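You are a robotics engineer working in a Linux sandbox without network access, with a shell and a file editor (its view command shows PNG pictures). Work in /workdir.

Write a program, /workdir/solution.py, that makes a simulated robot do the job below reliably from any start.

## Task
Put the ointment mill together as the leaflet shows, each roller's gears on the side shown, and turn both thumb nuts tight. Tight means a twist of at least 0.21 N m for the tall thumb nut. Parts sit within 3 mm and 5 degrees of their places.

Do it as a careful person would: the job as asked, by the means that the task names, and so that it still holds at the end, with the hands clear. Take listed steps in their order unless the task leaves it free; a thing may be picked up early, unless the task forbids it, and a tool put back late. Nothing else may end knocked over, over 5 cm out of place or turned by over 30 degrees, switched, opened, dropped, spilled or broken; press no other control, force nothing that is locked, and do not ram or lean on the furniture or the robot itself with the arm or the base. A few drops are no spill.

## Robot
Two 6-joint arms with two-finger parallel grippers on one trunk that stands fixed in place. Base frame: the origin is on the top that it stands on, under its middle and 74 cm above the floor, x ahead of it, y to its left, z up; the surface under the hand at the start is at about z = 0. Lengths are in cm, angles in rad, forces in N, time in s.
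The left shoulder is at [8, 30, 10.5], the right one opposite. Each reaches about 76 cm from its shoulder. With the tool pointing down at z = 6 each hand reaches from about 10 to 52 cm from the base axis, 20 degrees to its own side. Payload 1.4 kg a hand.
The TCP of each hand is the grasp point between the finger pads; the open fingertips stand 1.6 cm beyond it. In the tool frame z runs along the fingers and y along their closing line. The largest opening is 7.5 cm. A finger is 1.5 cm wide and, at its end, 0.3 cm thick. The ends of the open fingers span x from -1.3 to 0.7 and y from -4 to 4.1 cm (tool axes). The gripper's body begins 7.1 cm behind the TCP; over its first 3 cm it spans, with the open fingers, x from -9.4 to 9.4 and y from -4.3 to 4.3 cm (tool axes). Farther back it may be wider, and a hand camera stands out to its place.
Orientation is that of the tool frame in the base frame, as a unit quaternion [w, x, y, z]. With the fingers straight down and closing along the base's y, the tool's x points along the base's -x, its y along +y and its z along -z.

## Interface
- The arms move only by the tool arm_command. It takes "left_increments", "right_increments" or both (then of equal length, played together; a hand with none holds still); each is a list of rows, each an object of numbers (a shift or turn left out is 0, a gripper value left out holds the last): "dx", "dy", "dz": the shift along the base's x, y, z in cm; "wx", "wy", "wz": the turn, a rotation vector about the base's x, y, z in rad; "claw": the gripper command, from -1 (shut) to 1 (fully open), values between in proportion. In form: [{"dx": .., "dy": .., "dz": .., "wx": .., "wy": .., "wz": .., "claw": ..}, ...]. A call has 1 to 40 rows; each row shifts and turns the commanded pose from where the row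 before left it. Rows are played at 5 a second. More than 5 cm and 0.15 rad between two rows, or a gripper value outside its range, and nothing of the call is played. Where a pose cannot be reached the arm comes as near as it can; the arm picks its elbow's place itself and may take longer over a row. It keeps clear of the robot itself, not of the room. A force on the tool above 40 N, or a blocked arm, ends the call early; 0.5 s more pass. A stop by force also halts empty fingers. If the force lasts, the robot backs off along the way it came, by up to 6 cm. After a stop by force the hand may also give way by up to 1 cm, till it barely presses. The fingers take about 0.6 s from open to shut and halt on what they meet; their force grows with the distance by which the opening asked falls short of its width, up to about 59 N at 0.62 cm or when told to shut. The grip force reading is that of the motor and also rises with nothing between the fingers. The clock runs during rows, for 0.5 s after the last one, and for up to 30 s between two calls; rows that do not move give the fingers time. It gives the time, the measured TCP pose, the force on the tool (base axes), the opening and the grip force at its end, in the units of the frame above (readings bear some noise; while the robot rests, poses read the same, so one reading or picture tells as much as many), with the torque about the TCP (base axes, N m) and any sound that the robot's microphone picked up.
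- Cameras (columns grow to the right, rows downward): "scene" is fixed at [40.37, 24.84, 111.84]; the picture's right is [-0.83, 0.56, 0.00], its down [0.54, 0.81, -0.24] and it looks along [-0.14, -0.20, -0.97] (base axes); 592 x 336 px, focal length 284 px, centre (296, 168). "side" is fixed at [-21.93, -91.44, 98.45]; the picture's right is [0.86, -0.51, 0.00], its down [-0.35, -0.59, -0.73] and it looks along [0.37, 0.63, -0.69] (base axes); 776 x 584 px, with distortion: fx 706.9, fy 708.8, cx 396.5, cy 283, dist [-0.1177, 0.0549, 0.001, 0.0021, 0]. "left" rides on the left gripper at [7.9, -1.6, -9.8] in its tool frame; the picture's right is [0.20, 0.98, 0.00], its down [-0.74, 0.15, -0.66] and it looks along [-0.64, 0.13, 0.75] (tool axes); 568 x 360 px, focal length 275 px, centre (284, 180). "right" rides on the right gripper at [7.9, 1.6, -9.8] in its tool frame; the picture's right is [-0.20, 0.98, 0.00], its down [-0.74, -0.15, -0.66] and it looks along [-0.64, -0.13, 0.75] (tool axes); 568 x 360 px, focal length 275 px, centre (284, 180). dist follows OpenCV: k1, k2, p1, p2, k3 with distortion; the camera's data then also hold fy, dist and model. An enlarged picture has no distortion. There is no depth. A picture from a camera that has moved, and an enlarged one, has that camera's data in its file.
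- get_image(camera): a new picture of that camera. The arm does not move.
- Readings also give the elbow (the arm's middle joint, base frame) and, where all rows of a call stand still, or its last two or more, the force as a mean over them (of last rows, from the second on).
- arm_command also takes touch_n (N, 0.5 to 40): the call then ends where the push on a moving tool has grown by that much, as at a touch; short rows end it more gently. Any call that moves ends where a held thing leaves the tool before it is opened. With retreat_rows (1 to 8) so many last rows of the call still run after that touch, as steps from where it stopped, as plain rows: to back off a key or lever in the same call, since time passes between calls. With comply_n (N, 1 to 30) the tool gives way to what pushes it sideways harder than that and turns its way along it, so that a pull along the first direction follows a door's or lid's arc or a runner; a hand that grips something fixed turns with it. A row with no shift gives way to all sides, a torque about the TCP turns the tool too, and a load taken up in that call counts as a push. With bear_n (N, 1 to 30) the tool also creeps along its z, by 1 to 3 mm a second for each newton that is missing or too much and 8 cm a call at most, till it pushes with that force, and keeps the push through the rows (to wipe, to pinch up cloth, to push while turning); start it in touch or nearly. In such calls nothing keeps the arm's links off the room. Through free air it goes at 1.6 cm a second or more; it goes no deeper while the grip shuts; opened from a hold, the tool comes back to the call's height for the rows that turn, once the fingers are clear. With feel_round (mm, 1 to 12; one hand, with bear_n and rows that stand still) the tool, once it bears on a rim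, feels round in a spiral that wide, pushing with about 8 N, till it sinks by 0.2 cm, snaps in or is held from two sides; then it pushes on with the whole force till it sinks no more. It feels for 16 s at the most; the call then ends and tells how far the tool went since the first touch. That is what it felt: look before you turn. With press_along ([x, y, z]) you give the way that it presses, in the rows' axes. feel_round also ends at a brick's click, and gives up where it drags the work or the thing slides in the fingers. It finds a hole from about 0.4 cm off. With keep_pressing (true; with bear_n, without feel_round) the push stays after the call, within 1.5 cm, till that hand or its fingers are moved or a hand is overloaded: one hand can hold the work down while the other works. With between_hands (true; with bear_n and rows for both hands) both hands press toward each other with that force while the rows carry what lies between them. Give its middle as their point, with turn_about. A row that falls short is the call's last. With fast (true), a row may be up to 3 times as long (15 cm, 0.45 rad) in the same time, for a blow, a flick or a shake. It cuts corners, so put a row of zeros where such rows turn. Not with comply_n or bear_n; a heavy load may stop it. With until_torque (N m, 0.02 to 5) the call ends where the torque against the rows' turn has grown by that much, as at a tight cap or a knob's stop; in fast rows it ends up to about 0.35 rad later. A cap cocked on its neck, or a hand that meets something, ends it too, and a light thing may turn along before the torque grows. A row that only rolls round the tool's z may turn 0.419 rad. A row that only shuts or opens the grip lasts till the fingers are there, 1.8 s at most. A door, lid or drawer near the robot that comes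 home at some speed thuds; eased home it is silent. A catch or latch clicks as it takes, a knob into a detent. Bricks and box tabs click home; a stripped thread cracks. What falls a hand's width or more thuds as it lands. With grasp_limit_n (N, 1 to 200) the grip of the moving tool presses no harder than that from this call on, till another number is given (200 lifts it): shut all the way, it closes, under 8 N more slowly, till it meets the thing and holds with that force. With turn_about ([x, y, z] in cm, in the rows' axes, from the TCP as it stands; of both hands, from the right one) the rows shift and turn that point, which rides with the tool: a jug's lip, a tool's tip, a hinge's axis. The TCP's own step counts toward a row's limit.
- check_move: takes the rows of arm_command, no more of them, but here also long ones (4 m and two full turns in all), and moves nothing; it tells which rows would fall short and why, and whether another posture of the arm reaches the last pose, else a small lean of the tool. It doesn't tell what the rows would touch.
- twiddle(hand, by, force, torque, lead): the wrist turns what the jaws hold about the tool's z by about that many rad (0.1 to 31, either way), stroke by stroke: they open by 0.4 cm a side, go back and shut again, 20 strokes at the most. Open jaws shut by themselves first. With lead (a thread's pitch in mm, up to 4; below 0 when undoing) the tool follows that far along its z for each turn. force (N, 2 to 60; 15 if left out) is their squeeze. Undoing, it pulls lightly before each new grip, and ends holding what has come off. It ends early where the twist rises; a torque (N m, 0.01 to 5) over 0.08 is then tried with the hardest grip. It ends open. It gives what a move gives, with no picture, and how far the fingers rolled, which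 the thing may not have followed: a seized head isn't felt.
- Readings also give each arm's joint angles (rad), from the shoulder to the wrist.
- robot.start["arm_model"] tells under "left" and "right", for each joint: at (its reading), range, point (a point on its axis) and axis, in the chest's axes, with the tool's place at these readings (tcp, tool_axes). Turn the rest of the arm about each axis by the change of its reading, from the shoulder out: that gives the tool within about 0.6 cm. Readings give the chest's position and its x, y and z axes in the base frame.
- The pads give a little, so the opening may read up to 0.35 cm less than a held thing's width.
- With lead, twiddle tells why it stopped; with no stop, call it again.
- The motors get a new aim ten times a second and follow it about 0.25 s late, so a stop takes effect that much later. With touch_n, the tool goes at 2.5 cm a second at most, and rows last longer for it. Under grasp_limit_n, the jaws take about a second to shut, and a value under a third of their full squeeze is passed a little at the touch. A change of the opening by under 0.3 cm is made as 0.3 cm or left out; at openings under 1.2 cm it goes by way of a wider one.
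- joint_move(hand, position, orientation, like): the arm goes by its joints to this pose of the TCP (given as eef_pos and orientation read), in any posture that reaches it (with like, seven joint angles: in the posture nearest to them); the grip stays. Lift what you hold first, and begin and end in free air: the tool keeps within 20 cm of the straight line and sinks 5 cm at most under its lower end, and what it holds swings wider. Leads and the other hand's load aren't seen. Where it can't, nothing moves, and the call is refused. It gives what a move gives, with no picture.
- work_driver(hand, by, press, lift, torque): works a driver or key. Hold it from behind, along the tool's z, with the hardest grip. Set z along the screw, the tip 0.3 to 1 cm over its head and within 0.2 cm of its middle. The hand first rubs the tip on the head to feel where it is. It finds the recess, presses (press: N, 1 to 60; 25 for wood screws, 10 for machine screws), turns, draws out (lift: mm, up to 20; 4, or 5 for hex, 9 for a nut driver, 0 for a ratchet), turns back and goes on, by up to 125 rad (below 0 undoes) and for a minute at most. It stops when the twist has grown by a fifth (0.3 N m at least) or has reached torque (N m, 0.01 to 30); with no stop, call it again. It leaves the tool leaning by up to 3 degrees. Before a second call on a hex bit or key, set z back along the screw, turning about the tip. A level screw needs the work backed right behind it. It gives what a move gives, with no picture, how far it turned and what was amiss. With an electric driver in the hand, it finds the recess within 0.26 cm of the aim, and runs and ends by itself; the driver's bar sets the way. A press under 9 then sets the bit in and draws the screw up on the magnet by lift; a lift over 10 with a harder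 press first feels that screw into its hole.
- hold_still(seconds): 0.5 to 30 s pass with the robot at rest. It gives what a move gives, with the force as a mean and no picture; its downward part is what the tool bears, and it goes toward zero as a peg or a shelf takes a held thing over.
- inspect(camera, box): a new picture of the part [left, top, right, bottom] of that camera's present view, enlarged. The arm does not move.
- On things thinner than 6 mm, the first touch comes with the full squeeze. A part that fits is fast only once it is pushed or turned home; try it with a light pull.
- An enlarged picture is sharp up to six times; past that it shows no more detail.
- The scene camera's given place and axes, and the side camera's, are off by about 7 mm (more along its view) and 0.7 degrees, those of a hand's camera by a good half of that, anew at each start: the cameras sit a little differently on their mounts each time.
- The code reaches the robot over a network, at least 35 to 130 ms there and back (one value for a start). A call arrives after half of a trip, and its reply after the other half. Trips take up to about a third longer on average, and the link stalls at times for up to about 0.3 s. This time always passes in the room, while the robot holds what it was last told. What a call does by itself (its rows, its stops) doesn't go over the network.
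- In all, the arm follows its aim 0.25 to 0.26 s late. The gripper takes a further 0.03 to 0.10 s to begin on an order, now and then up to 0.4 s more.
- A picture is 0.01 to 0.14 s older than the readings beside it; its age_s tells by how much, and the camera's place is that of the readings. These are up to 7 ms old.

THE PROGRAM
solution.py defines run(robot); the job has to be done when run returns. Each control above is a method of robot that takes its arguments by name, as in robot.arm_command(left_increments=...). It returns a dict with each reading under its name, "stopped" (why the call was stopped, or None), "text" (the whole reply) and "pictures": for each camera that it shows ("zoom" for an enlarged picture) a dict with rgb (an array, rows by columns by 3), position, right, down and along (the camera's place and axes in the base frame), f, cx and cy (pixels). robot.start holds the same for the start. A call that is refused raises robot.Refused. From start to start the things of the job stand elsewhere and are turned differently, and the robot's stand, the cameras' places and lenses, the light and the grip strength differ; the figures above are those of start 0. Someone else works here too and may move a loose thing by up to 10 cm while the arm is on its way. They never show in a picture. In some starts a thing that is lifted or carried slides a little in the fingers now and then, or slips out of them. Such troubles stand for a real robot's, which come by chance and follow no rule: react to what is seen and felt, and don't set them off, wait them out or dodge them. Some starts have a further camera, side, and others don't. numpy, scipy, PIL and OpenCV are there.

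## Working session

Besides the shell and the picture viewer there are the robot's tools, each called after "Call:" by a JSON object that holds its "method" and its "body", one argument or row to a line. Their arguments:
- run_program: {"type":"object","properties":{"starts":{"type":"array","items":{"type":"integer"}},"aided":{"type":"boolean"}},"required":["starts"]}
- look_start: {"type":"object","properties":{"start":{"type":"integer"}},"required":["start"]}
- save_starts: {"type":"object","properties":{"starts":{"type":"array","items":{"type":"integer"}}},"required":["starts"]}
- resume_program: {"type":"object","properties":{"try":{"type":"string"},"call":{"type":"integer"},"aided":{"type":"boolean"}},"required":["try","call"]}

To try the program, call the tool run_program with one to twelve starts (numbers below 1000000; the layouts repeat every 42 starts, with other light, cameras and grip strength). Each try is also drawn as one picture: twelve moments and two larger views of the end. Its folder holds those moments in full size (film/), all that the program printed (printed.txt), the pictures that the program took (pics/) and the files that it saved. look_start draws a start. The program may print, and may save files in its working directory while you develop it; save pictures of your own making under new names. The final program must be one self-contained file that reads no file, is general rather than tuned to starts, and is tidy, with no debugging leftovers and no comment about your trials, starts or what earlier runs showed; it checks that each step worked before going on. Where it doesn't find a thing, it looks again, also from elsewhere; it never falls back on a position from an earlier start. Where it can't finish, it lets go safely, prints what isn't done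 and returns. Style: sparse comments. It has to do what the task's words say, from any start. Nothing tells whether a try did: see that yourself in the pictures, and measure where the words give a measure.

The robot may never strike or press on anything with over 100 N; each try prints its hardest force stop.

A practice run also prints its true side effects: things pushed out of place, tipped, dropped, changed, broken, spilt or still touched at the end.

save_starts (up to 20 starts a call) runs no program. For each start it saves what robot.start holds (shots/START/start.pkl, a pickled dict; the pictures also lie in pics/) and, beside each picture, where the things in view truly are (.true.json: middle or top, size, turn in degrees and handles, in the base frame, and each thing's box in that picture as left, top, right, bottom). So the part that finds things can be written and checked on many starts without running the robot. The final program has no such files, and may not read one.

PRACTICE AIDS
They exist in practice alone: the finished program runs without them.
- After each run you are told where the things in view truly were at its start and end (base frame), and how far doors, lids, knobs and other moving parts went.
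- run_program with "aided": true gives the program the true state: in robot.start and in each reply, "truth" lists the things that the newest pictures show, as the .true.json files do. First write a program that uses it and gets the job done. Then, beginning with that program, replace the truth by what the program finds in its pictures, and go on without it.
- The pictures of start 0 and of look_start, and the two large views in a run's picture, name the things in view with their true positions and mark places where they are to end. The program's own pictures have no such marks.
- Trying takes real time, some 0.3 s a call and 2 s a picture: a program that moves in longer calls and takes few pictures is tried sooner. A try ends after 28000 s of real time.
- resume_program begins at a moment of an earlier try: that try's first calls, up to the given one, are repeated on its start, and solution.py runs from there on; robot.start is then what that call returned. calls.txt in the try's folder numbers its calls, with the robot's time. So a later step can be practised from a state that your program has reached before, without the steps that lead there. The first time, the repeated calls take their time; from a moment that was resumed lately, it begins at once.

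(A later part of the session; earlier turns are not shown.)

```bash
cd /workdir && cat src/g_job.py
```

```text
# ---------------------------------------------------------------- the job

class Seat:
    """A part's place on the frame. It is brought to `approach` and lined up by its key points over the gate: the
    height at which it meets the frame, and the one under which it has surely gone in."""

    def __init__(self, kind, T, approach, gate, keys, tolerance, slide=0.0):
        self.kind, self.T, self.approach, self.gate = kind, T, np.array(approach), gate
        self.keys, self.tolerance, self.slide = np.array(keys), np.array(tolerance), slide


SEATS = [Seat(PAN, shift(2.45, 0, FLOOR), (-0.8, 0, 12.4), (8.5, 7.5), [(-6, 0, 0), (6, 0, 0)], (0.25, 0.17), slide=0.8),
         *(Seat(kind, shift(x, 0, AXLE) @ rz(-PI / 2), (0, 0, 8.3), (3.5, 2.6), [(-6.2, 0, 0), (6.2, 0, 0)], (0.15, 0.15))
           for kind, x in zip(ROLLERS, SLOTS)),
         *(Seat(BAR, shift(SLOTS[1], STUD_Y * s, WALL_TOP - 2.4), (0, 0, 6), (2.8, 2.0), [(2.1, 0, 2.4), (-1, 0, 2.4)], (0.12, 0.12))
           for s in BOTH),
         Seat(HOPPER, shift(STUD_X, 0, 10.7), (0, 0, 4.5), (1.6, 1.1), [(0, STUD_Y * s, 2) for s in BOTH], (0.12, 0.12)),
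         *(Seat(NUT, shift(STUD_X, STUD_Y * s, 13.7), (0, 0, 3), (0.6, 0.3), [(0, 0, 0)], (0.1, 0.1)) for s in BOTH),
         Seat(CHUTE, shift(-6.95, 0, FLOOR), (-1, 0, 4), (1.5, 0.9), [(-0.4, 6.4 * s, 0) for s in BOTH], (0.13, 0.13))]
LIFT = np.array([0, 0, 4.5])
NUT_START, NUT_HOME = 13.7, 13.1
FREE_TWIST, FULL_TWIST = 0.19, 0.48  # N m as read, of which about 0.12 is the joints' friction


def withdrawn(tool, distance=5.0):
    """The tool drawn back and up, in the plane of the fingers."""
    way = unit((tool[..., 2, :3] - EZ) * (1, 0, 1))
    return tool @ shift(*np.moveaxis(way * distance, -1, 0))


def nearest(poses, T):
    """Which of the poses is turned most like T."""
    return norm(gap(poses, T)[:, 3:], axis=1).argmin()


class Job(Bench):
    def __init__(self, robot):
        super().__init__(robot)
        self.tried, self.placed = {}, {}

    # ------------------------------------------------------------ choosing hands and grips

    def strain(self, arm, tools, straight, reserve):
        """How awkward these tool poses are, with a straight lift from them; endless where out of reach."""
        q = arm.ik(np.array([tools, shift(z=straight) @ tools]))
        left = arm.reserve(q).min(0)
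        across = np.maximum(-arm.side * q[0, ..., 0] - 0.9, 0)
        cost = 0.15 / (0.1 + abs(left)) + 0.3 * q[0, ..., 4] ** 2 + 2 * (1 + tools[..., 2, 2]) + across * (arm.side * tools[..., 1, 3] < 0)
        return np.where(left > reserve, cost, np.inf)

    def grips(self, arm, thing, T, straight=1.0, reserve=0.03, cants=(0,)):
        """For each grip of the thing at T: its least cost over the thing's symmetries and the fingers' cants,
        and the poses of the thing and of the tool that have it."""
        kind = thing.kind
        poses, cants = np.tile(T @ kind.turns, (len(cants), 1, 1)), np.repeat(cants, len(kind.turns))[:, None]
        tools = poses[:, None] @ kind.grips @ about((0, 0, 1), rx(cants))
        costs = self.strain(arm, tools, straight, reserve) + 6 * abs(cants) + 0.1 * norm(kind.grips[:, :2, 3], axis=1)
        costs[apply(tools @ inv(kind.grips), kind.model.corners)[..., 2].min(-1) < -0.9] = np.inf
        for i, column in enumerate(costs.T):
            for fit in np.array_split(np.argsort(column)[:np.isfinite(column).sum()], [1, 6]):
                if len(fit) and np.argmin(column) in fit:
                    way = [tools[fit, i], withdrawn(tools[fit, i], 2), withdrawn(tools[fit, i]), shift(*LIFT / 2) @ tools[fit, i]]
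                    q = arm.reach(np.array(way))
                    room = self.clearance(arm, q.reshape(-1, 6), kind.width + kind.slack, thing).reshape(4, -1).min(0)
                    column[fit] += np.where((room > 0) & (arm.reserve(q).min(0) > -0.01), 0.3 / (0.3 + abs(room)) - 1, np.inf)
        best = costs.argmin(0)
        return costs.min(0) + 1, poses[best], tools[best, range(len(best))]

    def spots(self, thing):
        """Poses on bare table at which the thing could be set down."""
        P = np.c_[rng.uniform((11, -55), (55, 55), (2500, 2)), np.zeros(2500)]
        size = norm((thing.model.hi - thing.model.lo)[:2]) / 2
        edge = cv2.distanceTransform(np.uint8(self.plan.table & self.plan.seen), cv2.DIST_L2, 3) * Plan.CELL
        P = P[self.plan.at(edge, self.plan.project(P)) > size]
        for model, T in [(t.model, t.T) for t in self.standing(thing)] + [(KEEP_OUT, np.eye(4))]:
            P = P[model.distance(apply(inv(T), P + 0.5 * EZ), 20) > size + 2.5]
        return shift(*P[:500].T) @ rz(rng.uniform(-PI, PI, len(P[:500]))) @ thing.kind.rests[0]

    def next_move(self, thing, seat):
        """The arm, its grip and the place to bring the thing to: its seat, or a spot to take it up from anew."""
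        def both(*where, **options):
            return map(np.array, zip(*(self.grips(arm, thing, *where, **options) for arm in self.arms)))

        take, sources, tools = both(thing.T, cants=(0,) if thing.kind in (*ROLLERS, NUT) else (0, 0.2, -0.2, 0.38, -0.38))
        give, goals, _ = both(self.frame.T @ seat.T, seat.gate[0] + 0.8, 0.05)
        tried = self.tried.setdefault(seat, np.zeros(take.shape))
        take += 0.5 * tried + 0.3 * tried.sum(1, keepdims=True)
        costs, final = take + give, np.isfinite(take + give).any()
        if not final and np.isfinite(take).any():
            spots = self.spots(thing)
            there = np.stack([self.strain(arm, spots[:, None] @ thing.kind.grips, 1, 0.14) for arm in self.arms], 1)
            far = 0.01 * (norm(spots[:, :2, 3] - thing.T[:2, 3], axis=1) + 2 * norm(spots[:, :2, 3] - self.frame.T[:2, 3], axis=1))
            for n, s in enumerate(np.argsort((take + there).min((1, 2)) + (there + give).min((1, 2)).clip(0, 50) + far)[:30]):
                here, poses, _ = both(spots[s], 1, 0.12)
                via = take + here + min((here + give).min(), 50) + far[s]
                if via.min() < costs.min():
                    costs, goals = via, poses
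                if costs.min() < 50 and n > 2:
                    break
        if not np.isfinite(costs).any():
            raise Trouble(f"no hand can bring the {thing.kind.name} from where it lies")
        best = np.unravel_index(costs.argmin(), costs.shape)
        thing.T = sources[best]
        tried[best] += 1
        return self.arms[best[0]], inv(thing.T) @ tools[best], goals[best], final

    # ------------------------------------------------------------ taking and setting down

    def widest(self, arm, thing, grip):
        """How far the fingers have room to open round the thing."""
        q = arm.reach(np.array([withdrawn(thing.T @ grip, distance) for distance in (0, 2, 5)]))
        openings = np.linspace(min(thing.kind.width + 3.6, FULL_OPENING), thing.kind.width + thing.kind.slack, 3)
        return next((opening for opening in openings if self.clearance(arm, q, opening, thing).min() > 0.2), openings[-1])

    def pick(self, arm, thing, grip, reach):
        kind = thing.kind
        self.travel(arm, arm.reach(withdrawn(thing.T @ grip)))
        arm.claw(self.widest(arm, thing, grip))
        if not self.locate(arm, thing, reach):
            return False
        arm.line(withdrawn(thing.T @ grip, 3))
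        self.locate(arm, thing, 1.5)
        arm.line(withdrawn(thing.T @ grip, 0.15))
        self.locate(arm, thing, 0.7)
        arm.trim(thing.T @ grip, [(0, 0, TIP)], (0.18, 0.18, 0.13))
        arm.claw(0)
        if not arm.holds(kind):
            arm.claw(kind.width + kind.slack)
            arm.line(withdrawn(arm.tool))
            raise Trouble(f"the fingers missed the {kind.name}")
        square = min(kind.grips, key=lambda option: norm(option - grip))
        self.known = [other for other in self.known if other is not thing]
        arm.load, arm.hold = thing, inv(square @ nudge(gap(thing.T @ square, arm.tool) * (1, 0, 1, 0, 1, 0)))
        self.lift(arm)
        if not self.inspect_load(arm, self.look(arm)):
            raise Trouble(f"the {kind.name} sits wrongly in the fingers")
        return True

    def lift(self, arm):
        """Raises the load straight up, off the table or out of the frame."""
        corners = apply(inv(self.frame.T) @ arm.tool @ arm.hold, arm.load.model.corners)
        inside = abs(corners.mean(0)[:2] - (SLOTS[1], 0)).max() < 7
        rise = max(LIFT[2], inside * (WALL_TOP + 1.5 - corners[:, 2].min()))
        if corners[:, 2].min() < STUD_TOP + 1:
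            arm.line(shift(z=rise) @ arm.tool)

    def let_go(self, arm):
        thing = arm.load
        thing.T, arm.load = arm.tool @ arm.hold, None
        arm.claw(thing.kind.width + thing.kind.slack)
        arm.line(withdrawn(arm.tool))

    def need_room(self, arm, T):
        q = arm.reach(T @ inv(arm.hold))
        if self.clearance(arm, q[None])[0] < -0.4 or norm(gap(arm.fk(q) @ arm.hold, T)[3:]) > 0.1:
            raise Trouble(f"the {arm.load.kind.name} has slid too far in the fingers")

    def put_down(self, arm, T):
        thing = arm.load
        self.travel(arm, arm.reach(shift(*LIFT) @ T @ inv(arm.hold)))
        self.inspect_load(arm, self.look(arm))
        self.need_room(arm, T)
        arm.line(shift(z=-0.3) @ T @ inv(arm.hold), 0.6)
        self.let_go(arm)
        thing.T = T
        self.locate(arm, thing, 1.5)

    # ------------------------------------------------------------ fitting

    def sight(self, arm):
        view = self.look(arm)
        self.anchor(arm, view)
        self.inspect_load(arm, view)

    def line_up(self, arm, seat, T):
        """Brings the load over the pose T, so that the shoulder alone lowers it there and a little farther."""
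        for _ in range(4):
            goal, keys = T @ inv(arm.hold), apply(arm.hold, seat.keys)
            hover = arm.fk(arm.reach(shift(z=-0.3) @ goal) - arm.lowering(0.9))
            if norm(apply(arm.tool, keys) - apply(hover, keys), axis=1).max() > 0.9:
                arm.line(shift(z=0.2) @ hover)
            elif not arm.trim(hover, keys, (0.4, 0.4, 0.3)) + arm.trim(goal, keys, (*seat.tolerance, 0.2), coast=True):
                return
            self.sight(arm)

    def offsets(self, arm, seat, T):
        return apply(arm.tool @ arm.hold - T, seat.keys)

    def height(self, arm, seat, T):
        return self.offsets(arm, seat, T)[:, 2].max()

    def work_down(self, arm, seat, T, level):
        """Jiggles the load toward T while it sinks, and tells whether it got under the level."""
        drift = np.zeros(6)
        for size, press in ((0.7, 0.022), (1.1, 0.024), (1.1, 0.03), (1.1, 0.035), (1.1, 0.035)):
            if self.height(arm, seat, T) < level:
                break
            before = arm.tool[2, 3]
            step = arm.steer(shift(z=self.height(arm, seat, T)) @ T @ inv(arm.hold), apply(arm.hold, seat.keys))
            drift += 0.7 * step * (size > 1)
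            arm.jiggle(step + drift, press, size)
            self.sight(arm)
            if size > 1 and arm.tool[2, 3] > before - 0.1:
                break
        return self.height(arm, seat, T) < level

    def enter(self, arm, seat, T):
        """Gets the load through the gate, trying anew a little to the side where it stays caught."""
        top, through = seat.gate
        level = through
        for attempt in range(8):
            self.need_room(arm, T)
            aside = shift(*0.9 * np.sqrt(attempt) * seat.tolerance * (np.cos(2.4 * attempt), np.sin(2.4 * attempt))) @ T
            self.line_up(arm, seat, shift(z=top) @ aside)
            arm.dip(self.height(arm, seat, T) - top + 0.7)
            self.sight(arm)
            level = np.clip(self.height(arm, seat, T) - top + through - 0.15, level, through + 0.2)
            if through < self.height(arm, seat, T) < top - 0.25:
                arm.dip(self.height(arm, seat, T) - through + 0.5)
                self.sight(arm)
            if self.work_down(arm, seat, aside, level) and abs(self.offsets(arm, seat, T).mean(0)[:2]).max() < 0.85:
                return
            arm.dip(self.height(arm, seat, T) - top - 0.7)
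            self.sight(arm)
        raise Trouble(f"the {seat.kind.name} does not go in")

    def fit_in(self, arm, seat, T):
        thing, short = arm.load, shift(-seat.slide) @ T
        self.travel(arm, arm.reach(shift(*seat.approach) @ T @ inv(arm.hold)))
        self.sight(arm)
        self.enter(arm, seat, short)
        arm.line(short @ inv(arm.hold), 0.5)
        self.sight(arm)
        self.work_down(arm, seat, short, 0.1 if seat.kind is NUT else 0.3)
        for beyond in (0.7, 1.3) if seat.slide else ():
            arm.line(shift(beyond, 0, 0.1) @ T @ inv(arm.hold), 0.3)
            self.sight(arm)
            if (arm.tool @ arm.hold - T)[0, 3] > -0.2:
                break
        self.let_go(arm)
        self.check(arm, thing, seat, T)

    def check(self, arm, thing, seat, T):
        """Sees whether the part sits in its place, and in doubt looks again from elsewhere."""
        places = self.viewpoints(arm, apply(T, thing.model.middle), 19, 28)
        places = sorted(places, key=lambda q: -(arm.fk(q) @ arm.mount)[2, 3])[:12:4]
        sightings = []
        for place in [None, *places]:
            if place is not None:
                self.travel(arm, place)
            view = self.look(arm)
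            self.anchor(arm, view)
            found = view.best_fit(thing.model, T, [0.3] * 3 + [0.05] * 3, self.covers(arm, thing), [T, thing.T])
            off = apply(found.T - T, seat.keys)
            if found.share > 0.35 and found.count > 25:
                sightings.append(found)
                thing.fitted = off[:, 2].max() < 0.38 and abs(off.mean(0)).max() < 0.6
                if thing.fitted or len(sightings) == 3:
                    break
        if not sightings:
            raise Trouble(f"the {thing.kind.name} is not in its place")
        thing.T = np.array(T if thing.fitted else sightings[-1].T)
        self.known.append(thing)

    def bring(self, seat):
        for _ in range(5):
            loose = [t for t in self.things if t.kind is seat.kind and not t.fitted]
            if not loose:
                raise Trouble(f"no {seat.kind.name} is to be seen")
            thing = max(loose, key=lambda t: t in self.known)
            arm, grip, T, final = self.next_move(thing, seat)
            if not self.pick(arm, thing, grip, 3 if self.tried[seat].sum() < 3 else 4.5):
                continue
            if final:
                self.fit_in(arm, seat, T)
            else:
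                self.put_down(arm, T)
            if thing.fitted:
                return thing
        raise Trouble(f"the {seat.kind.name} does not stay in its place")

    # ------------------------------------------------------------ screwing

    def stroke(self, arm, nut, grip):
        """The longest run of poses of the nut, turning clockwise, that the arm can follow with this grip."""
        poses = nut.T @ rz(-ALL_ROUND)
        q = arm.ik(np.array([poses, shift(z=1) @ poses]) @ grip)
        fine = (arm.reserve(q).min(0) > 0.03) & (self.clearance(arm, q[1], NUT.width + NUT.slack, nut) > 0.2)
        runs = [list(run) for good, run in itertools.groupby(np.tile(range(len(fine)), 2), fine.__getitem__) if good]
        return poses[max(runs, key=len, default=[])]

    def regrip(self, arm, nut, grip, turns):
        """Goes back over the nut to where a stroke begins, and takes hold of it."""
        back = turns[nearest(turns @ grip, arm.tool)::-1]
        arm.follow(arm.reach(np.array([*shift(z=1) @ back, shift(z=0.2) @ turns[0]]) @ grip))
        found = self.look(arm).best_fit(NUT.model, nut.T, [0.25] * 3 + [0.01] * 3, self.covers(arm, nut), [nut.T])
        if found.share > 0.45:
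            off = (found.T - nut.T)[:3, 3]
            arm.correction = shift(*-0.4 * off[:2]) @ arm.correction
            turns[:, 2, 3] = nut.T[2, 3] = np.clip(nut.T[2, 3] + 0.6 * off[2], NUT_HOME + 0.1, NUT_START)
        arm.trim(turns[0] @ grip, [(0, 0, TIP)], (0.2, 0.2, 0.15))
        arm.claw(0)
        if not arm.holds(NUT):
            nut.fitted = found.share > 0.45
            self.known = [thing for thing in self.known if thing is not nut or nut.fitted]
            raise Trouble("the fingers missed the thumb nut")

    def withstands(self, arm, nut):
        """Turns on in small steps while the nut resists, and tells whether it took the full twist."""
        for q in arm.reach(about(nut.T[:3, 3], rz(-np.arange(0.09, 0.7, 0.04))) @ arm.tool):
            arm.play([q - arm.offset + arm.sag(q)] * 2)
            if not FREE_TWIST < arm.moment[2] < FULL_TWIST:
                break
        return arm.moment[2] >= FULL_TWIST

    def tighten(self, nut):
        """Runs the nut down with a grip that slips before the thread is strained, till it withstands two grips in a row."""
        grip = NUT.grips[PITCHES.index(-30)]
        turns, arm = max(((self.stroke(arm, nut, grip), arm) for arm in self.arms), key=lambda pair: len(pair[0]))
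        self.travel(arm, arm.reach(withdrawn(turns[len(turns) // 2] @ grip)))
        arm.claw(NUT.width + NUT.slack)
        self.anchor(arm, self.look(arm))
        arm.line(shift(z=1) @ turns[len(turns) // 2] @ grip)
        held = 0
        for _ in range(36):
            self.regrip(arm, nut, grip, turns[held * len(turns) // 3:])
            held = held + 1 if self.withstands(arm, nut) else 0
            ahead = ALL_ROUND[1:len(turns) - nearest(turns @ grip, arm.tool)]
            if len(ahead) and arm.moment[2] <= FREE_TWIST:
                arm.follow(arm.reach(about(nut.T[:3, 3], rz(-ahead)) @ arm.tool), grasp_limit_n=30)
            if arm.moment[2] > FREE_TWIST:
                arm.play([arm.read])
            arm.claw(NUT.width + NUT.slack)
            if held == 2:
                break
        arm.line(withdrawn(arm.tool))
        if held < 2 or nut.T[2, 3] > NUT_HOME + 0.5:
            raise Trouble("the thumb nut does not screw down tight")

    # ------------------------------------------------------------ the whole

    def free_hand(self, arm):
        """Sets down whatever the hand holds and draws it back."""
        if arm.load and arm.holds(arm.load.kind):
            self.lift(arm)
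            spots, grip = self.spots(arm.load), inv(arm.hold)
            costs = self.strain(arm, spots @ grip, LIFT[2], 0.05) + 0.03 * norm(spots[:, :2, 3] - self.frame.T[:2, 3], axis=1)
            spots = spots[np.argsort(costs)[:min(60, np.isfinite(costs).sum())]]
            room = np.min([self.clearance(arm, arm.reach(withdrawn(spots @ grip, back))) for back in (0, 5)], axis=0)
            return self.put_down(arm, spots[np.argmax(room > min(0.4, room.max() - 0.05))])
        arm.load = None
        if arm.tool[2, 3] < 22:
            arm.claw(arm.opening + 1.5)
            arm.line(withdrawn(arm.tool, 3))

    def prepare(self):
        for arm in self.arms:
            arm.jump(np.r_[arm.q[0], STANCES[0, 1:]])
        self.survey(thorough=True)
        if not self.frame:
            raise Trouble("the frame is not to be seen")
        self.calibrate()

    def install(self, seat):
        if seat not in self.placed or not self.placed[seat].fitted:
            self.placed[seat] = self.bring(seat)
        if seat.kind is NUT:
            self.tighten(self.placed[seat])

    def persist(self, step, *arguments):
        """Does a step, and after any trouble clears the hands, looks the table over and tries again."""
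        for attempt in itertools.count():
            try:
                if attempt:
                    for arm in self.arms:
                        self.free_hand(arm)
                    self.survey(thorough=attempt > 1)
                return step(*arguments)
            except Exception:
                if attempt == 9:
                    raise


def run(robot):
    job, open_seats = Job(robot), list(SEATS)
    try:
        job.persist(job.prepare)
        while open_seats:
            job.persist(job.install, open_seats[0])
            del open_seats[0]
        print("The mill is put together and both thumb nuts are tight.")
    except Exception as trouble:
        print(f"Gave up: {trouble}. Not done: {', '.join(seat.kind.name for seat in open_seats)}.")
    for step, arm in itertools.product((job.free_hand, job.stand), job.arms):
        with contextlib.suppress(Trouble, robot.Refused):
            step(arm)
```

```bash
cd /workdir && cat src/d_view.py src/e_arm.py
```

```text
# ---------------------------------------------------------------- pictures

Match = collections.namedtuple("Match", "T share count")


def camera_pose(picture):
    U, _, V = np.linalg.svd(np.array([picture[axis] for axis in ("right", "down", "along")]).T)
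    return pose(U @ V, picture["position"])


def grown(mask, pixels):
    kernel = cv2.getStructuringElement(cv2.MORPH_ELLIPSE, (2 * pixels + 1,) * 2)
    return cv2.dilate(mask.astype(np.uint8), kernel) > 0


class View:
    """A picture with its pinhole camera. `covers` are the (model, pose, growth) of all that may stand in the way."""

    def __init__(self, rgb, camera, f, centre):
        self.rgb, self.camera, self.f, self.centre = np.ascontiguousarray(rgb), camera, f, np.array(centre)
        self.size = np.array(rgb.shape[1::-1])
        self.seen, self.fingers = np.ones(rgb.shape[:2], bool), np.zeros(rgb.shape[:2], bool)
        self.table_colour = None

    @property
    def eye(self):
        return self.camera[:3, 3]

    def project(self, P):
        P = apply(inv(self.camera), P)
        return np.clip(P[..., :2] / np.maximum(P[..., 2:], 0.01) * self.f + self.centre, -2e4, 2e4)

    def ground(self, uv, z=0.0):
        """Where the rays of these pixels reach the height z."""
        ray = np.insert((uv - self.centre) / self.f, 2, 1, axis=-1) @ self.camera[:3, :3].T
        return self.eye + ray * (z - self.eye[2]) / np.minimum(ray[..., 2:], -0.05)

    def at(self, image, uv):
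        u, v = np.moveaxis(np.clip(uv, 0, self.size - 1).astype(int), -1, 0)
        return image[v, u]

    def shows(self, P, covers=()):
        uv = self.project(P)
        shown = ((uv > 3) & (uv < self.size - 3)).all(1) & self.at(self.seen, uv)
        for model, T, growth in covers:
            back = inv(T)
            shown[shown] = ~model.hides(apply(back, self.eye), apply(back, P[shown]), growth)
        return shown

    def silhouette(self, model, T, corner=(0, 0), size=None, scale=1.0):
        image = np.zeros((self.size if size is None else size)[::-1], np.uint8)
        for solid in model.solids:
            uv = (self.project(apply(T, solid.corners)) - corner) * scale - 0.5
            cv2.fillConvexPoly(image, cv2.convexHull(np.int32(uv * 8)), 1, shift=3)
        return image > 0

    def colours(self):
        """Masks of the colours, told by how they differ from the table's."""
        smooth = cv2.GaussianBlur(self.rgb.astype(np.float32), (0, 0), 1.2)
        r, g, b = np.moveaxis(np.log((smooth + 6) / np.float32(self.table_colour + 6)), -1, 0)
        u, v, dark = r - g, b - g, r + g + b < -1.8
        bare = (np.hypot(u, v) < 0.075) & ~dark
        pale = (np.hypot(u - 0.13, v - 0.09) < 0.12) & ~bare
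        return dict(bare=bare, pale=pale, black=grown(~grown(~(pale & dark), 2), 5) & dark, blue=(v - u > 0.13) & (v > 0.12),
                    yellow=(v < -0.25) & (u > 0.12), red=(u > 0.43) & (v > -0.25), green=u < -0.2)

    def image(self):
        """The picture in units of its own grain."""
        image = cv2.GaussianBlur(np.sqrt(self.rgb + np.float32(10)), (0, 0), 0.7)
        steps = norm(image[::4, 2::4] - image[::4, :-2:4], axis=2)[self.seen[::4, 2::4]]
        return image / max(float(np.percentile(steps, 40)), 0.06)

    def edges(self, model, T, covers=(), every=1):
        """The model's visible edge points, their pixels and their normals in the picture."""
        P, t = model.outline(apply(inv(T), self.eye), every)
        shown = self.shows(apply(T, P), covers)
        P, ahead = apply(T, P[shown]), apply(T, (P + 0.01 * t)[shown])
        uv = self.project(P)
        return P, uv, unit(self.project(ahead) - uv)[:, ::-1] * (1, -1)

    def steps(self, uv, normals, reach):
        """Offsets and weights of the steps in colour along the normals."""
        s = np.arange(-reach - 2, reach + 3)
        lines = uv[:, None] + s[:, None] * normals[:, None] - 0.5
        profile = sum(cv2.remap(self.image, np.float32(lines + k * normals[:, None, ::-1] * (1, -1)), None, cv2.INTER_LINEAR,
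                                borderMode=cv2.BORDER_REPLICATE) for k in (-2, 0, 2)) / 3
        rise = norm(profile[:, 2:] - profile[:, :-2], axis=2)
        a, b, c = rise[:, :-2], rise[:, 1:-1], rise[:, 2:]
        offsets = s[2:-2] + np.clip(0.5 * (a - c) / np.minimum(a - 2 * b + c, -1e-6), -0.5, 0.5)
        return offsets, ((b >= a) & (b > c)) * np.clip(1 - 1.3 / np.maximum(b, 1), 0, 1)

    def fit(self, model, prior, spread, covers=(), start=None, pivot=None, reaches=(10, 7, 4, 3, 3)):
        """Lays the model's edges on the picture's. The prior is off by about `spread`, in the pivot's axes.

        Gives the pose, the share of the visible edge points that were found, and their count."""
        pivot = shift(*apply(prior, model.middle)) if pivot is None else pivot
        T, share = prior if start is None else start, 0.0
        stiffness = np.diag(np.array(spread) ** -2.0)
        for reach in reaches:
            P, uv, normals = self.edges(model, T, covers)
            if len(P) < 12:
                return Match(T, 0.0, len(P))
            offsets, strengths = self.steps(uv, normals, reach)
            moved = T @ inv(prior) @ pivot
            C = apply(inv(self.camera), P)
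            slope = np.c_[normals, -(normals * C[:, :2]).sum(1) / C[:, 2]] * self.f / C[:, 2:] @ (inv(self.camera) @ moved)[:3, :3]
            J, d, pull = np.c_[slope, np.cross(apply(inv(moved), P), slope)], np.zeros(6), stiffness @ gap(moved, pivot)
            for width in reach * np.array([0.5, 0.4, 0.3, 0.3]):
                near = strengths * np.exp(-0.5 * ((offsets - (J @ d)[:, None]) / width) ** 2)
                best = near.argmax(1)[:, None]
                weights = near.max(1) / (2 * width) ** 2 * min(1, 200 / len(P))
                d = np.linalg.solve(J.T * weights @ J + stiffness,
                                    J.T * weights @ np.take_along_axis(offsets, best, 1)[:, 0] + pull)
            T = moved @ nudge(d) @ inv(moved) @ T
            share = (np.exp(-0.5 * (offsets - (J @ d)[:, None]) ** 2) * np.minimum(strengths / 0.6, 1)).max(1).sum() / (len(P) + 4)
        return Match(T, share, len(P))

    def best_fit(self, model, prior, spread, covers, starts, pivot=None, rounds=5, scatter=0.3, kind=None):
        """The best fit from these starts, and from others strewn round the best so far. With a kind, its colour counts."""
        pivot = shift(*apply(prior, model.middle)) if pivot is None else pivot
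        if kind:
            field = np.where(self.colours[kind.colour], 1.0, -1.0) * ~self.fingers
            field /= self.silhouette(kind.painted, prior).sum() + 2000

        def merit(found):
            colour = field[self.silhouette(kind.painted, found.T)].sum() if kind else 0
            return found.share + colour - 0.01 * ((gap(pivot, found.T @ inv(prior) @ pivot) / spread) ** 2).sum()

        best = max((self.fit(model, prior, spread, covers, start, pivot) for start in starts), key=merit)
        sizes = np.minimum(np.multiply(spread, 0.6), scatter * np.repeat((1, 0.1), 3)) * np.linspace(1.4, 0.4, rounds)[:, None]
        for d in rng.normal(0, sizes):
            start = pivot @ nudge(d) @ inv(pivot) @ best.T
            best = max(best, self.fit(model, prior, spread, covers, start, pivot, (7, 5, 4, 3, 3)), key=merit)
        return best

    def search(self, model, poses, reach, covers=()):
        """These poses, best first, each shifted across the picture by up to the reach to where its edges suit."""
        smooth = cv2.GaussianBlur(self.image, (0, 0), 2.2)
        gx, gy = cv2.Sobel(smooth, -1, 1, 0), cv2.Sobel(smooth, -1, 0, 1)
        xx, xy, yy = (gx * gx).sum(2), (gx * gy).sum(2), (gy * gy).sum(2)
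        field = (xx - yy + 2j * xy) / (xx + yy + 30)
        found = [(-1.0, poses[0])]
        for T in poses:
            P, uv, normals = self.edges(model, T, covers, 1 + len(model.p) // 700)
            if len(P) >= 12:
                per_cm = self.f / apply(inv(self.camera), P)[:, 2].mean()
                span = np.arange(-round(reach * per_cm / 3), round(reach * per_cm / 3) + 1) * 3
                moves = np.stack(np.meshgrid(span, span), -1).reshape(-1, 2)
                scores = (self.at(field, uv + moves[:, None]) @ (normals @ (1, -1j)) ** 2).real / len(P)
                move = self.camera[:3, :2] @ moves[scores.argmax()] / per_cm
                found.append((scores.max(), shift(*move) @ T))
        return [T for _, T in sorted(found, key=lambda pair: -pair[0])][:len(poses)]

    def seek(self, kind, T, reach, covers):
        """The best fit of a thing that stands as at T, or about the reach aside."""
        model, middle, spread = kind.model, apply(T, kind.model.middle), (reach, reach, 0.4, 0.012, 0.012, 0.2)
        guesses = np.array(self.search(model, about(middle, rz(np.linspace(-0.06, 0.06, 7) * reach)) @ T, reach, covers)[:3])
        there = apply(guesses, model.middle)
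        guesses = shift(*(self.ground(self.project(there), middle[2]) - there).T) @ guesses
        rough = self.best_fit(model, T, spread, covers, [T, *guesses], rounds=30, scatter=0.9, kind=kind).T
        return self.best_fit(model, T, spread, covers, rough @ shift(np.array([0, -4.2, 4.2])), rounds=10, kind=kind)

    def paint(self, kind, T, covers=()):
        """For points strewn over the thing's visible painted side: whether they have its colour."""
        P = apply(T, kind.painted.surface)
        return self.at(self.colours[kind.colour], self.project(P[self.shows(P, [*covers, (kind.model, T, 0)])]))

    def painted(self, kind, T, covers=()):
        return np.r_[self.paint(kind, T, covers), [0.6] * 5].mean()

    def hole(self, T, covers=()):
        """How plainly a bar at T shows its hole: below 0 where there is none, 0 where that cannot be seen."""
        line = apply(T, np.linspace((0.9, 0, 3.6), (3.3, 0, 3.6), 17))
        if not self.shows(line[5:12], covers).all():
            return 0.0
        red = self.at(self.rgb[..., 0], self.project(line[self.shows(line, covers)])) + 5.0
        return np.log(np.median(red) / red.min()) - 0.12


class Plan(View):
    """Pictures from one place, laid out on the table's plane."""
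    CELL, FLAT = 0.13, (2, 2, 0.01, 0.002, 0.002, 0.2)

    def __init__(self, eye):
        size = np.int32(np.array([156, 78]) / self.CELL)
        super().__init__(np.zeros((*size[::-1], 3), np.uint8), shift(*eye) @ rz(-PI / 2) @ rx(PI), eye[2] / self.CELL,
                         (np.array([78, 76]) - eye[1::-1]) / self.CELL)
        self.seen[:] = False

    def shade(self, parts, margin):
        return grown(np.any([self.seen & False] + [self.silhouette(model, T) for model, T, *_ in parts], axis=0), margin)

    def paste(self, view, wanted):
        corners = view.size * np.float32([(0.3, 0.3), (0.7, 0.3), (0.7, 0.7), (0.3, 0.7)])
        H = cv2.getPerspectiveTransform(np.float32(corners - 0.5), np.float32(self.project(view.ground(corners)) - 0.5))
        size = tuple(self.size.tolist())
        inside = wanted & (cv2.warpPerspective(np.uint8(view.seen) * 255, H, size) == 255)
        self.rgb[inside] = cv2.warpPerspective(view.rgb, H, size)[inside]
        self.seen |= inside
        for stale in ("colours", "image", "table"):
            vars(self).pop(stale, None)

    def table(self):
        """The table's top, with all that stands on it."""
        _, labels, stats, _ = cv2.connectedComponentsWithStats(np.uint8(~grown(~(self.colours["bare"] & self.seen), 3)))
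        large = np.r_[False, stats[1:, cv2.CC_STAT_AREA] > 3000]
        points = cv2.findNonZero(np.uint8(large[labels]))
        top = np.zeros(self.seen.shape, np.uint8)
        return top > 0 if points is None else cv2.fillConvexPoly(top, cv2.convexHull(points), 1) > 0

    def guesses(self, kind, taken):
        """Poses, best first, at which the thing's silhouette suits a patch of its colour."""
        free = self.seen & self.table & ~taken
        patches = np.uint8(self.colours[kind.colour] & free)
        _, labels, stats, centres = cv2.connectedComponentsWithStats(cv2.morphologyEx(patches, cv2.MORPH_OPEN, np.ones((3, 3))))
        layers = [(kind.painted, self.colours[kind.colour])] + [(kind.model, ~self.colours["bare"])] * (kind.painted is not kind.model)
        fields = [np.where(mask, np.float32(1), np.float32(-1)) * free for _, mask in layers]
        scale, found = min(1.0, 3.5 / kind.model.radius), []
        half = np.full(2, int(kind.model.radius * 1.5 / self.CELL * scale))
        for rest, label in itertools.product(kind.rests, range(1, len(stats))):
            area, middle = stats[label, cv2.CC_STAT_AREA] * scale ** 2, apply(rest, kind.model.middle)
            place = self.ground(centres[label], middle[2])
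            poses = shift(*place) @ rz(np.linspace(-0.3, 0.3, 13) if kind is LEAFLET else ALL_ROUND) @ shift(*-middle) @ rest
            corner = centres[label] - half / scale
            if area < 0.25 * self.silhouette(kind.painted, poses[0], corner, 2 * half, scale).sum():
                continue
            M = np.c_[np.eye(2) * scale, 2 * half - centres[label] * scale]
            windows = [cv2.warpAffine(field, M, tuple((4 * half).tolist())) for field in fields]
            turned = []
            for T in poses:
                shapes = [np.float32(self.silhouette(model, T, corner, 2 * half, scale)) for model, _ in layers]
                suits = sum(cv2.matchTemplate(w, s, cv2.TM_CCORR) / (s.sum() + 1) for w, s in zip(windows, shapes)) / len(layers)
                _, score, _, spot = cv2.minMaxLoc(suits)
                there = self.ground(centres[label] + (spot - half) / scale, middle[2])
                turned.append((score - 0.5 * max(0, 1 - shapes[0].sum() / area), shift(*there - place) @ T))
            scores = np.array([score for score, _ in turned])
            peaks = np.flatnonzero(scores >= np.max([np.roll(scores, k) for k in range(-3, 4)], axis=0))
            found += [turned[i] for i in sorted(peaks, key=lambda i: -scores[i])[:4]]
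        return sorted(found, key=lambda guess: -guess[0])

    def refit(self, model, T, reach, covers):
        turned = about(apply(T, model.middle), rz(np.linspace(-0.12, 0.12, 7) * reach ** 0.5)) @ T
        return self.best_fit(model, T, self.FLAT, covers, self.search(model, turned, reach, covers)[:3] + [T])

    def find(self, kind, taken, covers):
        """The pose of a thing of this kind that lies on the table, or None."""
        def merit(entry):
            suits, found = entry
            return suits + found.share + 0.3 * (kind in ROLLERS and found.share > 0.55)

        guesses = [(suits, T) for suits, T in self.guesses(kind, taken) if 6 < T[0, 3] < 68 or kind is LEAFLET]
        rough = sorted(((suits, self.fit(kind.model, T, self.FLAT, covers)) for suits, T in guesses[:12]), key=merit)
        fine = [(suits, self.refit(kind.model, found.T, 1, covers)) for suits, found in rough[-3:] if suits + found.share > 0.75]
        fine = [entry for entry in fine if merit(entry) > 1.1 and (entry[1].share > 0.4 or kind is LEAFLET)]
        if fine:
            T = max(fine, key=merit)[1].T
            return max(T @ rz(HALVES), key=self.hole) if kind is BAR else T


# ---------------------------------------------------------------- arms

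LOW = np.array([-2.4, -1.2, 0.5, -1.5, -1.3, -2.03])
HIGH = np.array([2.4, 1.9, 2.9, 1.5, 1.3, 2.03])
STANCES = np.array([(2.0, -0.2, 1.5, 1.4, 0, 0), (0.1, -0.65, 1.8, 1.4, 0, 0), (1.1, -0.65, 1.8, 1.4, 0, 0),
                    (0.0, 0.5, 0.7, 1.4, 0, 0), (0.8, 0.55, 0.7, 1.4, 0, 0), (1.8, 0.55, 0.7, 1.4, 0, 0)])
WRIST_TO_TOOL = ry(PI) @ shift(4.4, 0, 16.63)
FRICTION = np.array([0.010, 0.0175, 0.018, 0.021, 0.016, 0.016])
SHOULDER, STEERING = np.eye(6)[1], [0, 3, 4, 5]
STIFFNESS = np.array([8000, 8000, 8000, 1000, 1000, 1000])
LEAST_STEP = np.array([0.003, 0.007, 0.010, 0.005, 0.006, 0.004])
STEP_SCATTER = np.array([0.002, 0.004, 0.006, 0.003, 0.002, 0.002])
SWING = np.array([0.009, 0, 0, 0.028, 0.015, 0.03])
FULL_OPENING = 7.5
LINKS = [Model([box((-3.5, 3.5), (-4.5, 4.5), (-3, 30))]), Model([box((-3.5, 28), (-4.5, 4.5), (-3, 9.5))]),
         Model([box((-4, 4), (-4, 4), (-10.5, 3.5))])]


class Arm:
    """One arm. Its true joint angles q are those read plus offsets that are found by looking."""

    def __init__(self, robot, name, side):
        self.robot, self.name, self.side = robot, name, side
        self.correction = np.eye(4)
        self.offset = np.zeros(6)
        self.stiction = {way: np.full(6, 0.005) for way in BOTH}
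        self.load = self.hold = None
        self.note(robot.start)
        self.aim = self.read
        self.mount = inv(self.tool) @ camera_pose(robot.start["pictures"][name])

    @property
    def base(self):
        return self.correction @ shift(6, 30 * self.side, 10.5)

    def links(self, q):
        q = np.asarray(q, float)
        shoulder = self.base @ rz(q[..., 0]) @ shift(2) @ ry(q[..., 1])
        elbow = shoulder @ shift(z=26.4) @ ry(q[..., 2] - PI / 2)
        forearm = elbow @ shift(24.5, 0, 6) @ ry(q[..., 3] - PI / 2)
        return shoulder, elbow, forearm, forearm @ shift(z=-7.4) @ rx(q[..., 4]) @ rz(q[..., 5]) @ WRIST_TO_TOOL

    def fk(self, q):
        return self.links(q)[3]

    def ik(self, T):
        W = inv(self.base) @ T @ inv(WRIST_TO_TOOL)
        swing = np.arctan2(W[..., 1, 3], W[..., 0, 3])
        W = rz(-swing) @ W
        pitch = np.arctan2(W[..., 0, 2], W[..., 2, 2])
        r, z = W[..., 0, 3] - 2 + 7.4 * np.sin(pitch), W[..., 2, 3] + 7.4 * np.cos(pitch)
        upper, fore = 26.4, np.hypot(24.5, 6)
        bend = np.arccos(np.clip((r * r + z * z - upper ** 2 - fore ** 2) / (2 * upper * fore), -1, 1))
        lean = np.arctan2(r, z) - np.arctan2(fore * np.sin(bend), upper + fore * np.cos(bend))
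        bend = bend + np.arctan2(6, 24.5)
        return np.stack([swing, lean, bend, pitch + PI - lean - bend, -np.arcsin(np.clip(W[..., 1, 2], -1, 1)),
                         np.arctan2(W[..., 1, 0], W[..., 1, 1])], -1)

    def reach(self, T):
        """Joint angles for tool poses, leaned outward about the finger ends as far as the joints need."""
        for _ in range(8):
            q = self.ik(T)
            excess = np.maximum((q - self.offset - HIGH)[..., 3], (LOW + self.offset - q)[..., 2]) + 0.01
            hinge = shift(*np.moveaxis(apply(T, (0, 0, TIP)), -1, 0)) @ rz(q[..., 0])
            T = hinge @ ry(-0.4 * np.clip(excess, 0, 0.3)) @ inv(hinge) @ T
        return q

    def reserve(self, q):
        """How far these angles are from the joints' ends."""
        return np.minimum(q - self.offset - LOW, HIGH + self.offset - q).min(-1)

    @property
    def q(self):
        return self.read + self.offset

    @property
    def tool(self):
        return self.fk(self.q)

    def friction(self, q):
        """How far each motor's aim has to lead for the joint to move."""
        return FRICTION + 0.0176 * SHOULDER * np.maximum(np.sin(q[..., 1:2]), -0.6)

    def sag(self, q):
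        """What the motors' aim needs on top of these angles to bear the weight."""
        own = np.array([0, -0.004, -0.003, 0, 0, 0])
        if not self.load:
            return own
        heights = apply(self.fk(q[..., None, :] + 1e-4 * np.eye(7, 6)) @ self.hold, self.load.model.middle)[..., 2]
        return own + self.load.kind.weight * (heights[..., :6] - heights[..., 6:]) / 1e-4 / STIFFNESS

    @property
    def hand(self):
        return hand_model(self.side, round(max(self.opening, 0) * 5) / 5)

    def body(self, q):
        return list(zip(LINKS + [self.hand[0]], self.links(q)))

    def stance(self, i=0):
        return STANCES[i] * (self.side, 1, 1, 1, 1, 1) + self.offset

    def note(self, reply):
        w, x, y, z = reply[self.name + "_orientation"]
        self.read = self.ik(self.correction @ pose(Rotation.from_quat([x, y, z, w]).as_matrix(), reply[self.name + "_eef_pos"]))
        self.opening = reply[self.name + "_gripper_width"]
        self.force, self.moment = (np.array(reply[self.name + key]) for key in ("_ft_force", "_moment"))

    def command(self, rows, **options):
        """Gives the reason if the rows were cut short; the motors' aim is then set anew."""
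        reply = self.robot.arm_command(**{self.name + "_increments": rows}, **options)
        self.note(reply)
        stopped = reply["stopped"] or next((key for key in reply if "out of reach" in key), None)
        if stopped:
            self.aim = self.read
            with contextlib.suppress(self.robot.Refused):
                self.jump(self.q)
        return stopped

    def play(self, aims, **options):
        """Drives the motors through these aims, a row for each where the step allows."""
        rows = []
        for aim in np.clip(aims, LOW - 0.025, HIGH + 0.025):
            for n in itertools.count(2):
                T = inv(self.correction) @ self.fk(np.linspace(self.aim, aim, n))
                moves, turns = np.diff(T[:, :3, 3], axis=0), rotvec(T[1:] @ inv(T[:-1]))
                if norm(moves, axis=1).max() < 4.9 and norm(turns, axis=1).max() < 0.147:
                    break
            rows += [dict(zip(("dx", "dy", "dz", "wx", "wy", "wz"), row)) for row in np.c_[moves, turns].tolist()]
            self.aim = aim
        for first in range(0, len(rows), 40):
            stopped = self.command(rows[first:first + 40], **options)
            if stopped:
                raise Trouble(f"the {self.name} arm stopped: {stopped}")

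    def jump(self, q):
        """Goes there by the robot's own joint move, after which the motors' aim is known exactly."""
        T = inv(self.correction) @ self.fk(q - self.offset)
        x, y, z, w = Rotation.from_matrix(T[:3, :3]).as_quat()
        self.note(self.robot.joint_move(hand=self.name, position=T[:3, 3].tolist(), orientation=[w, x, y, z]))
        self.aim = q - self.offset

    def follow(self, path, **options):
        """Follows joint angles, with each motor's aim leading by its friction."""
        path = np.vstack([self.q, path])
        lead = self.friction(path[1:]) * np.clip(np.diff(path, axis=0) / 0.001, -1, 1)
        path = path - self.offset + self.sag(path)
        self.play([path[0] + 0.7 * lead[0], *(path[1:] + lead), path[-1] + lead[-1], path[-1]], **options)

    def line(self, goal, step=0.8):
        """Moves the tool straight to the goal."""
        d = gap(self.tool, goal)
        n = int(max(norm(d[:3]), 20 * norm(d[3:])) / step) + 1
        path = self.reach(np.array([self.tool @ nudge(d * (i + 1) / n) for i in range(n)]))
        if self.reserve(path).min() < -0.03:
            raise Trouble(f"the {self.name} arm does not reach there")
        self.follow(path)

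    def pulse(self, step):
        """Makes the joints slip by a small step, and learns how hard each sticks."""
        before, way = self.read, np.sign(step)
        centre = before + self.sag(self.q) + step
        lead = way * (self.friction(self.q) + np.where(way > 0, self.stiction[1], self.stiction[-1]))
        self.play([centre + lead, centre + lead, centre])
        short = np.clip((step - self.read + before) * way, -0.008, 0.008)
        for s in BOTH:
            self.stiction[s] = np.clip(self.stiction[s] + 0.6 * short * (way == s), -0.008, 0.022)

    def miss(self, goal, points, tolerance, coast):
        """How far these points of the tool are from the goal, in tolerances, and how each joint changes that.

        With coast, the goal lies lower and is to be reached later by the shoulder alone."""
        T = self.fk(self.q + 1e-4 * np.eye(7, 6))
        rows = np.c_[((apply(T, points) - apply(goal, points)) / tolerance).reshape(7, -1), gap(goal, T)[:, 3:] / 0.04]
        off, J = rows[6], (rows[:6] - rows[6]).T / 1e-4
        heights = np.arange(len(points)) * 3 + 2
        return [x - coast * np.multiply.outer(J[:, 1], x[heights].sum(0) / J[heights, 1].sum()) for x in (off, J)]

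    def trim(self, goal, points, tolerance, coast=False, tries=8):
        """Pulses joints till the points are within the tolerance, along the base's axes. Gives the count of pulses."""
        joints = STEERING if coast else range(6)
        for attempt in range(tries + 1):
            off, J = self.miss(goal, points, tolerance, coast)
            if abs(off).max() < 1 + 0.6 * attempt / tries or attempt == tries:
                return attempt
            options = []
            for used in (list(c) for n in range(1, 7) for c in itertools.combinations(joints, n)):
                step, d = np.zeros(6), np.linalg.lstsq(J[:, used], -off, rcond=None)[0]
                step[used] = np.sign(d) * np.clip(abs(d), LEAST_STEP[used], 0.06)
                options.append((norm(off + J @ step) ** 2 + norm(J[:, used] * STEP_SCATTER[used]) ** 2, step))
            self.pulse(min(options, key=lambda option: option[0])[1])

    def steer(self, goal, points):
        """The step of base and wrist that puts these points over the goal."""
        off, J = self.miss(goal, points, 0.15, True)
        return np.linalg.lstsq(J[:, STEERING], -off, rcond=None)[0].clip(-0.04, 0.04) @ np.eye(6)[STEERING]

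    def lowering(self, depth):
        return SHOULDER * depth / (norm(self.tool[:2, 3] - self.base[:2, 3]) - 2)

    def dip(self, depth):
        """Lowers the tool by the shoulder alone, while friction holds the other joints."""
        step = self.lowering(depth)
        lead = (self.friction(self.q) + 0.7 * self.stiction[1 if depth > 0 else -1].clip(0)) * np.sign(step)
        self.play(self.read + self.sag(self.q) + [*np.linspace(lead, step + lead, 4), step + lead, step])

    def jiggle(self, step, press, size):
        """Bears down by the shoulder while base and wrist take a step and swing about it, swelling and dying away."""
        rows, press = np.arange(36)[:, None], press * SHOULDER
        waves = np.sin(2 * PI * rows / (5.0, 3.3, 1, 5.6, 6.3, 4.4) + rng.uniform(0, 2 * PI, 6))
        swing = (FRICTION * (SWING > 0) + size * SWING * np.sin(PI * rows / 35)) * waves + 0.4 * press * (waves - 1)
        down = self.friction(self.q) * SHOULDER + press
        self.play(self.read + step + self.sag(self.q) + [*(swing + down), down, down, press])

    def claw(self, opening):
        self.command([{"claw": float(np.clip(2 * opening / FULL_OPENING - 1, -1, 1))}, {"dx": 0.0}], grasp_limit_n=200)

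    def holds(self, kind):
        return max(0.1, kind.width - 0.5) < self.opening < kind.width + 0.4

    def rest(self):
        self.note(self.robot.hold_still(seconds=0.5))
```

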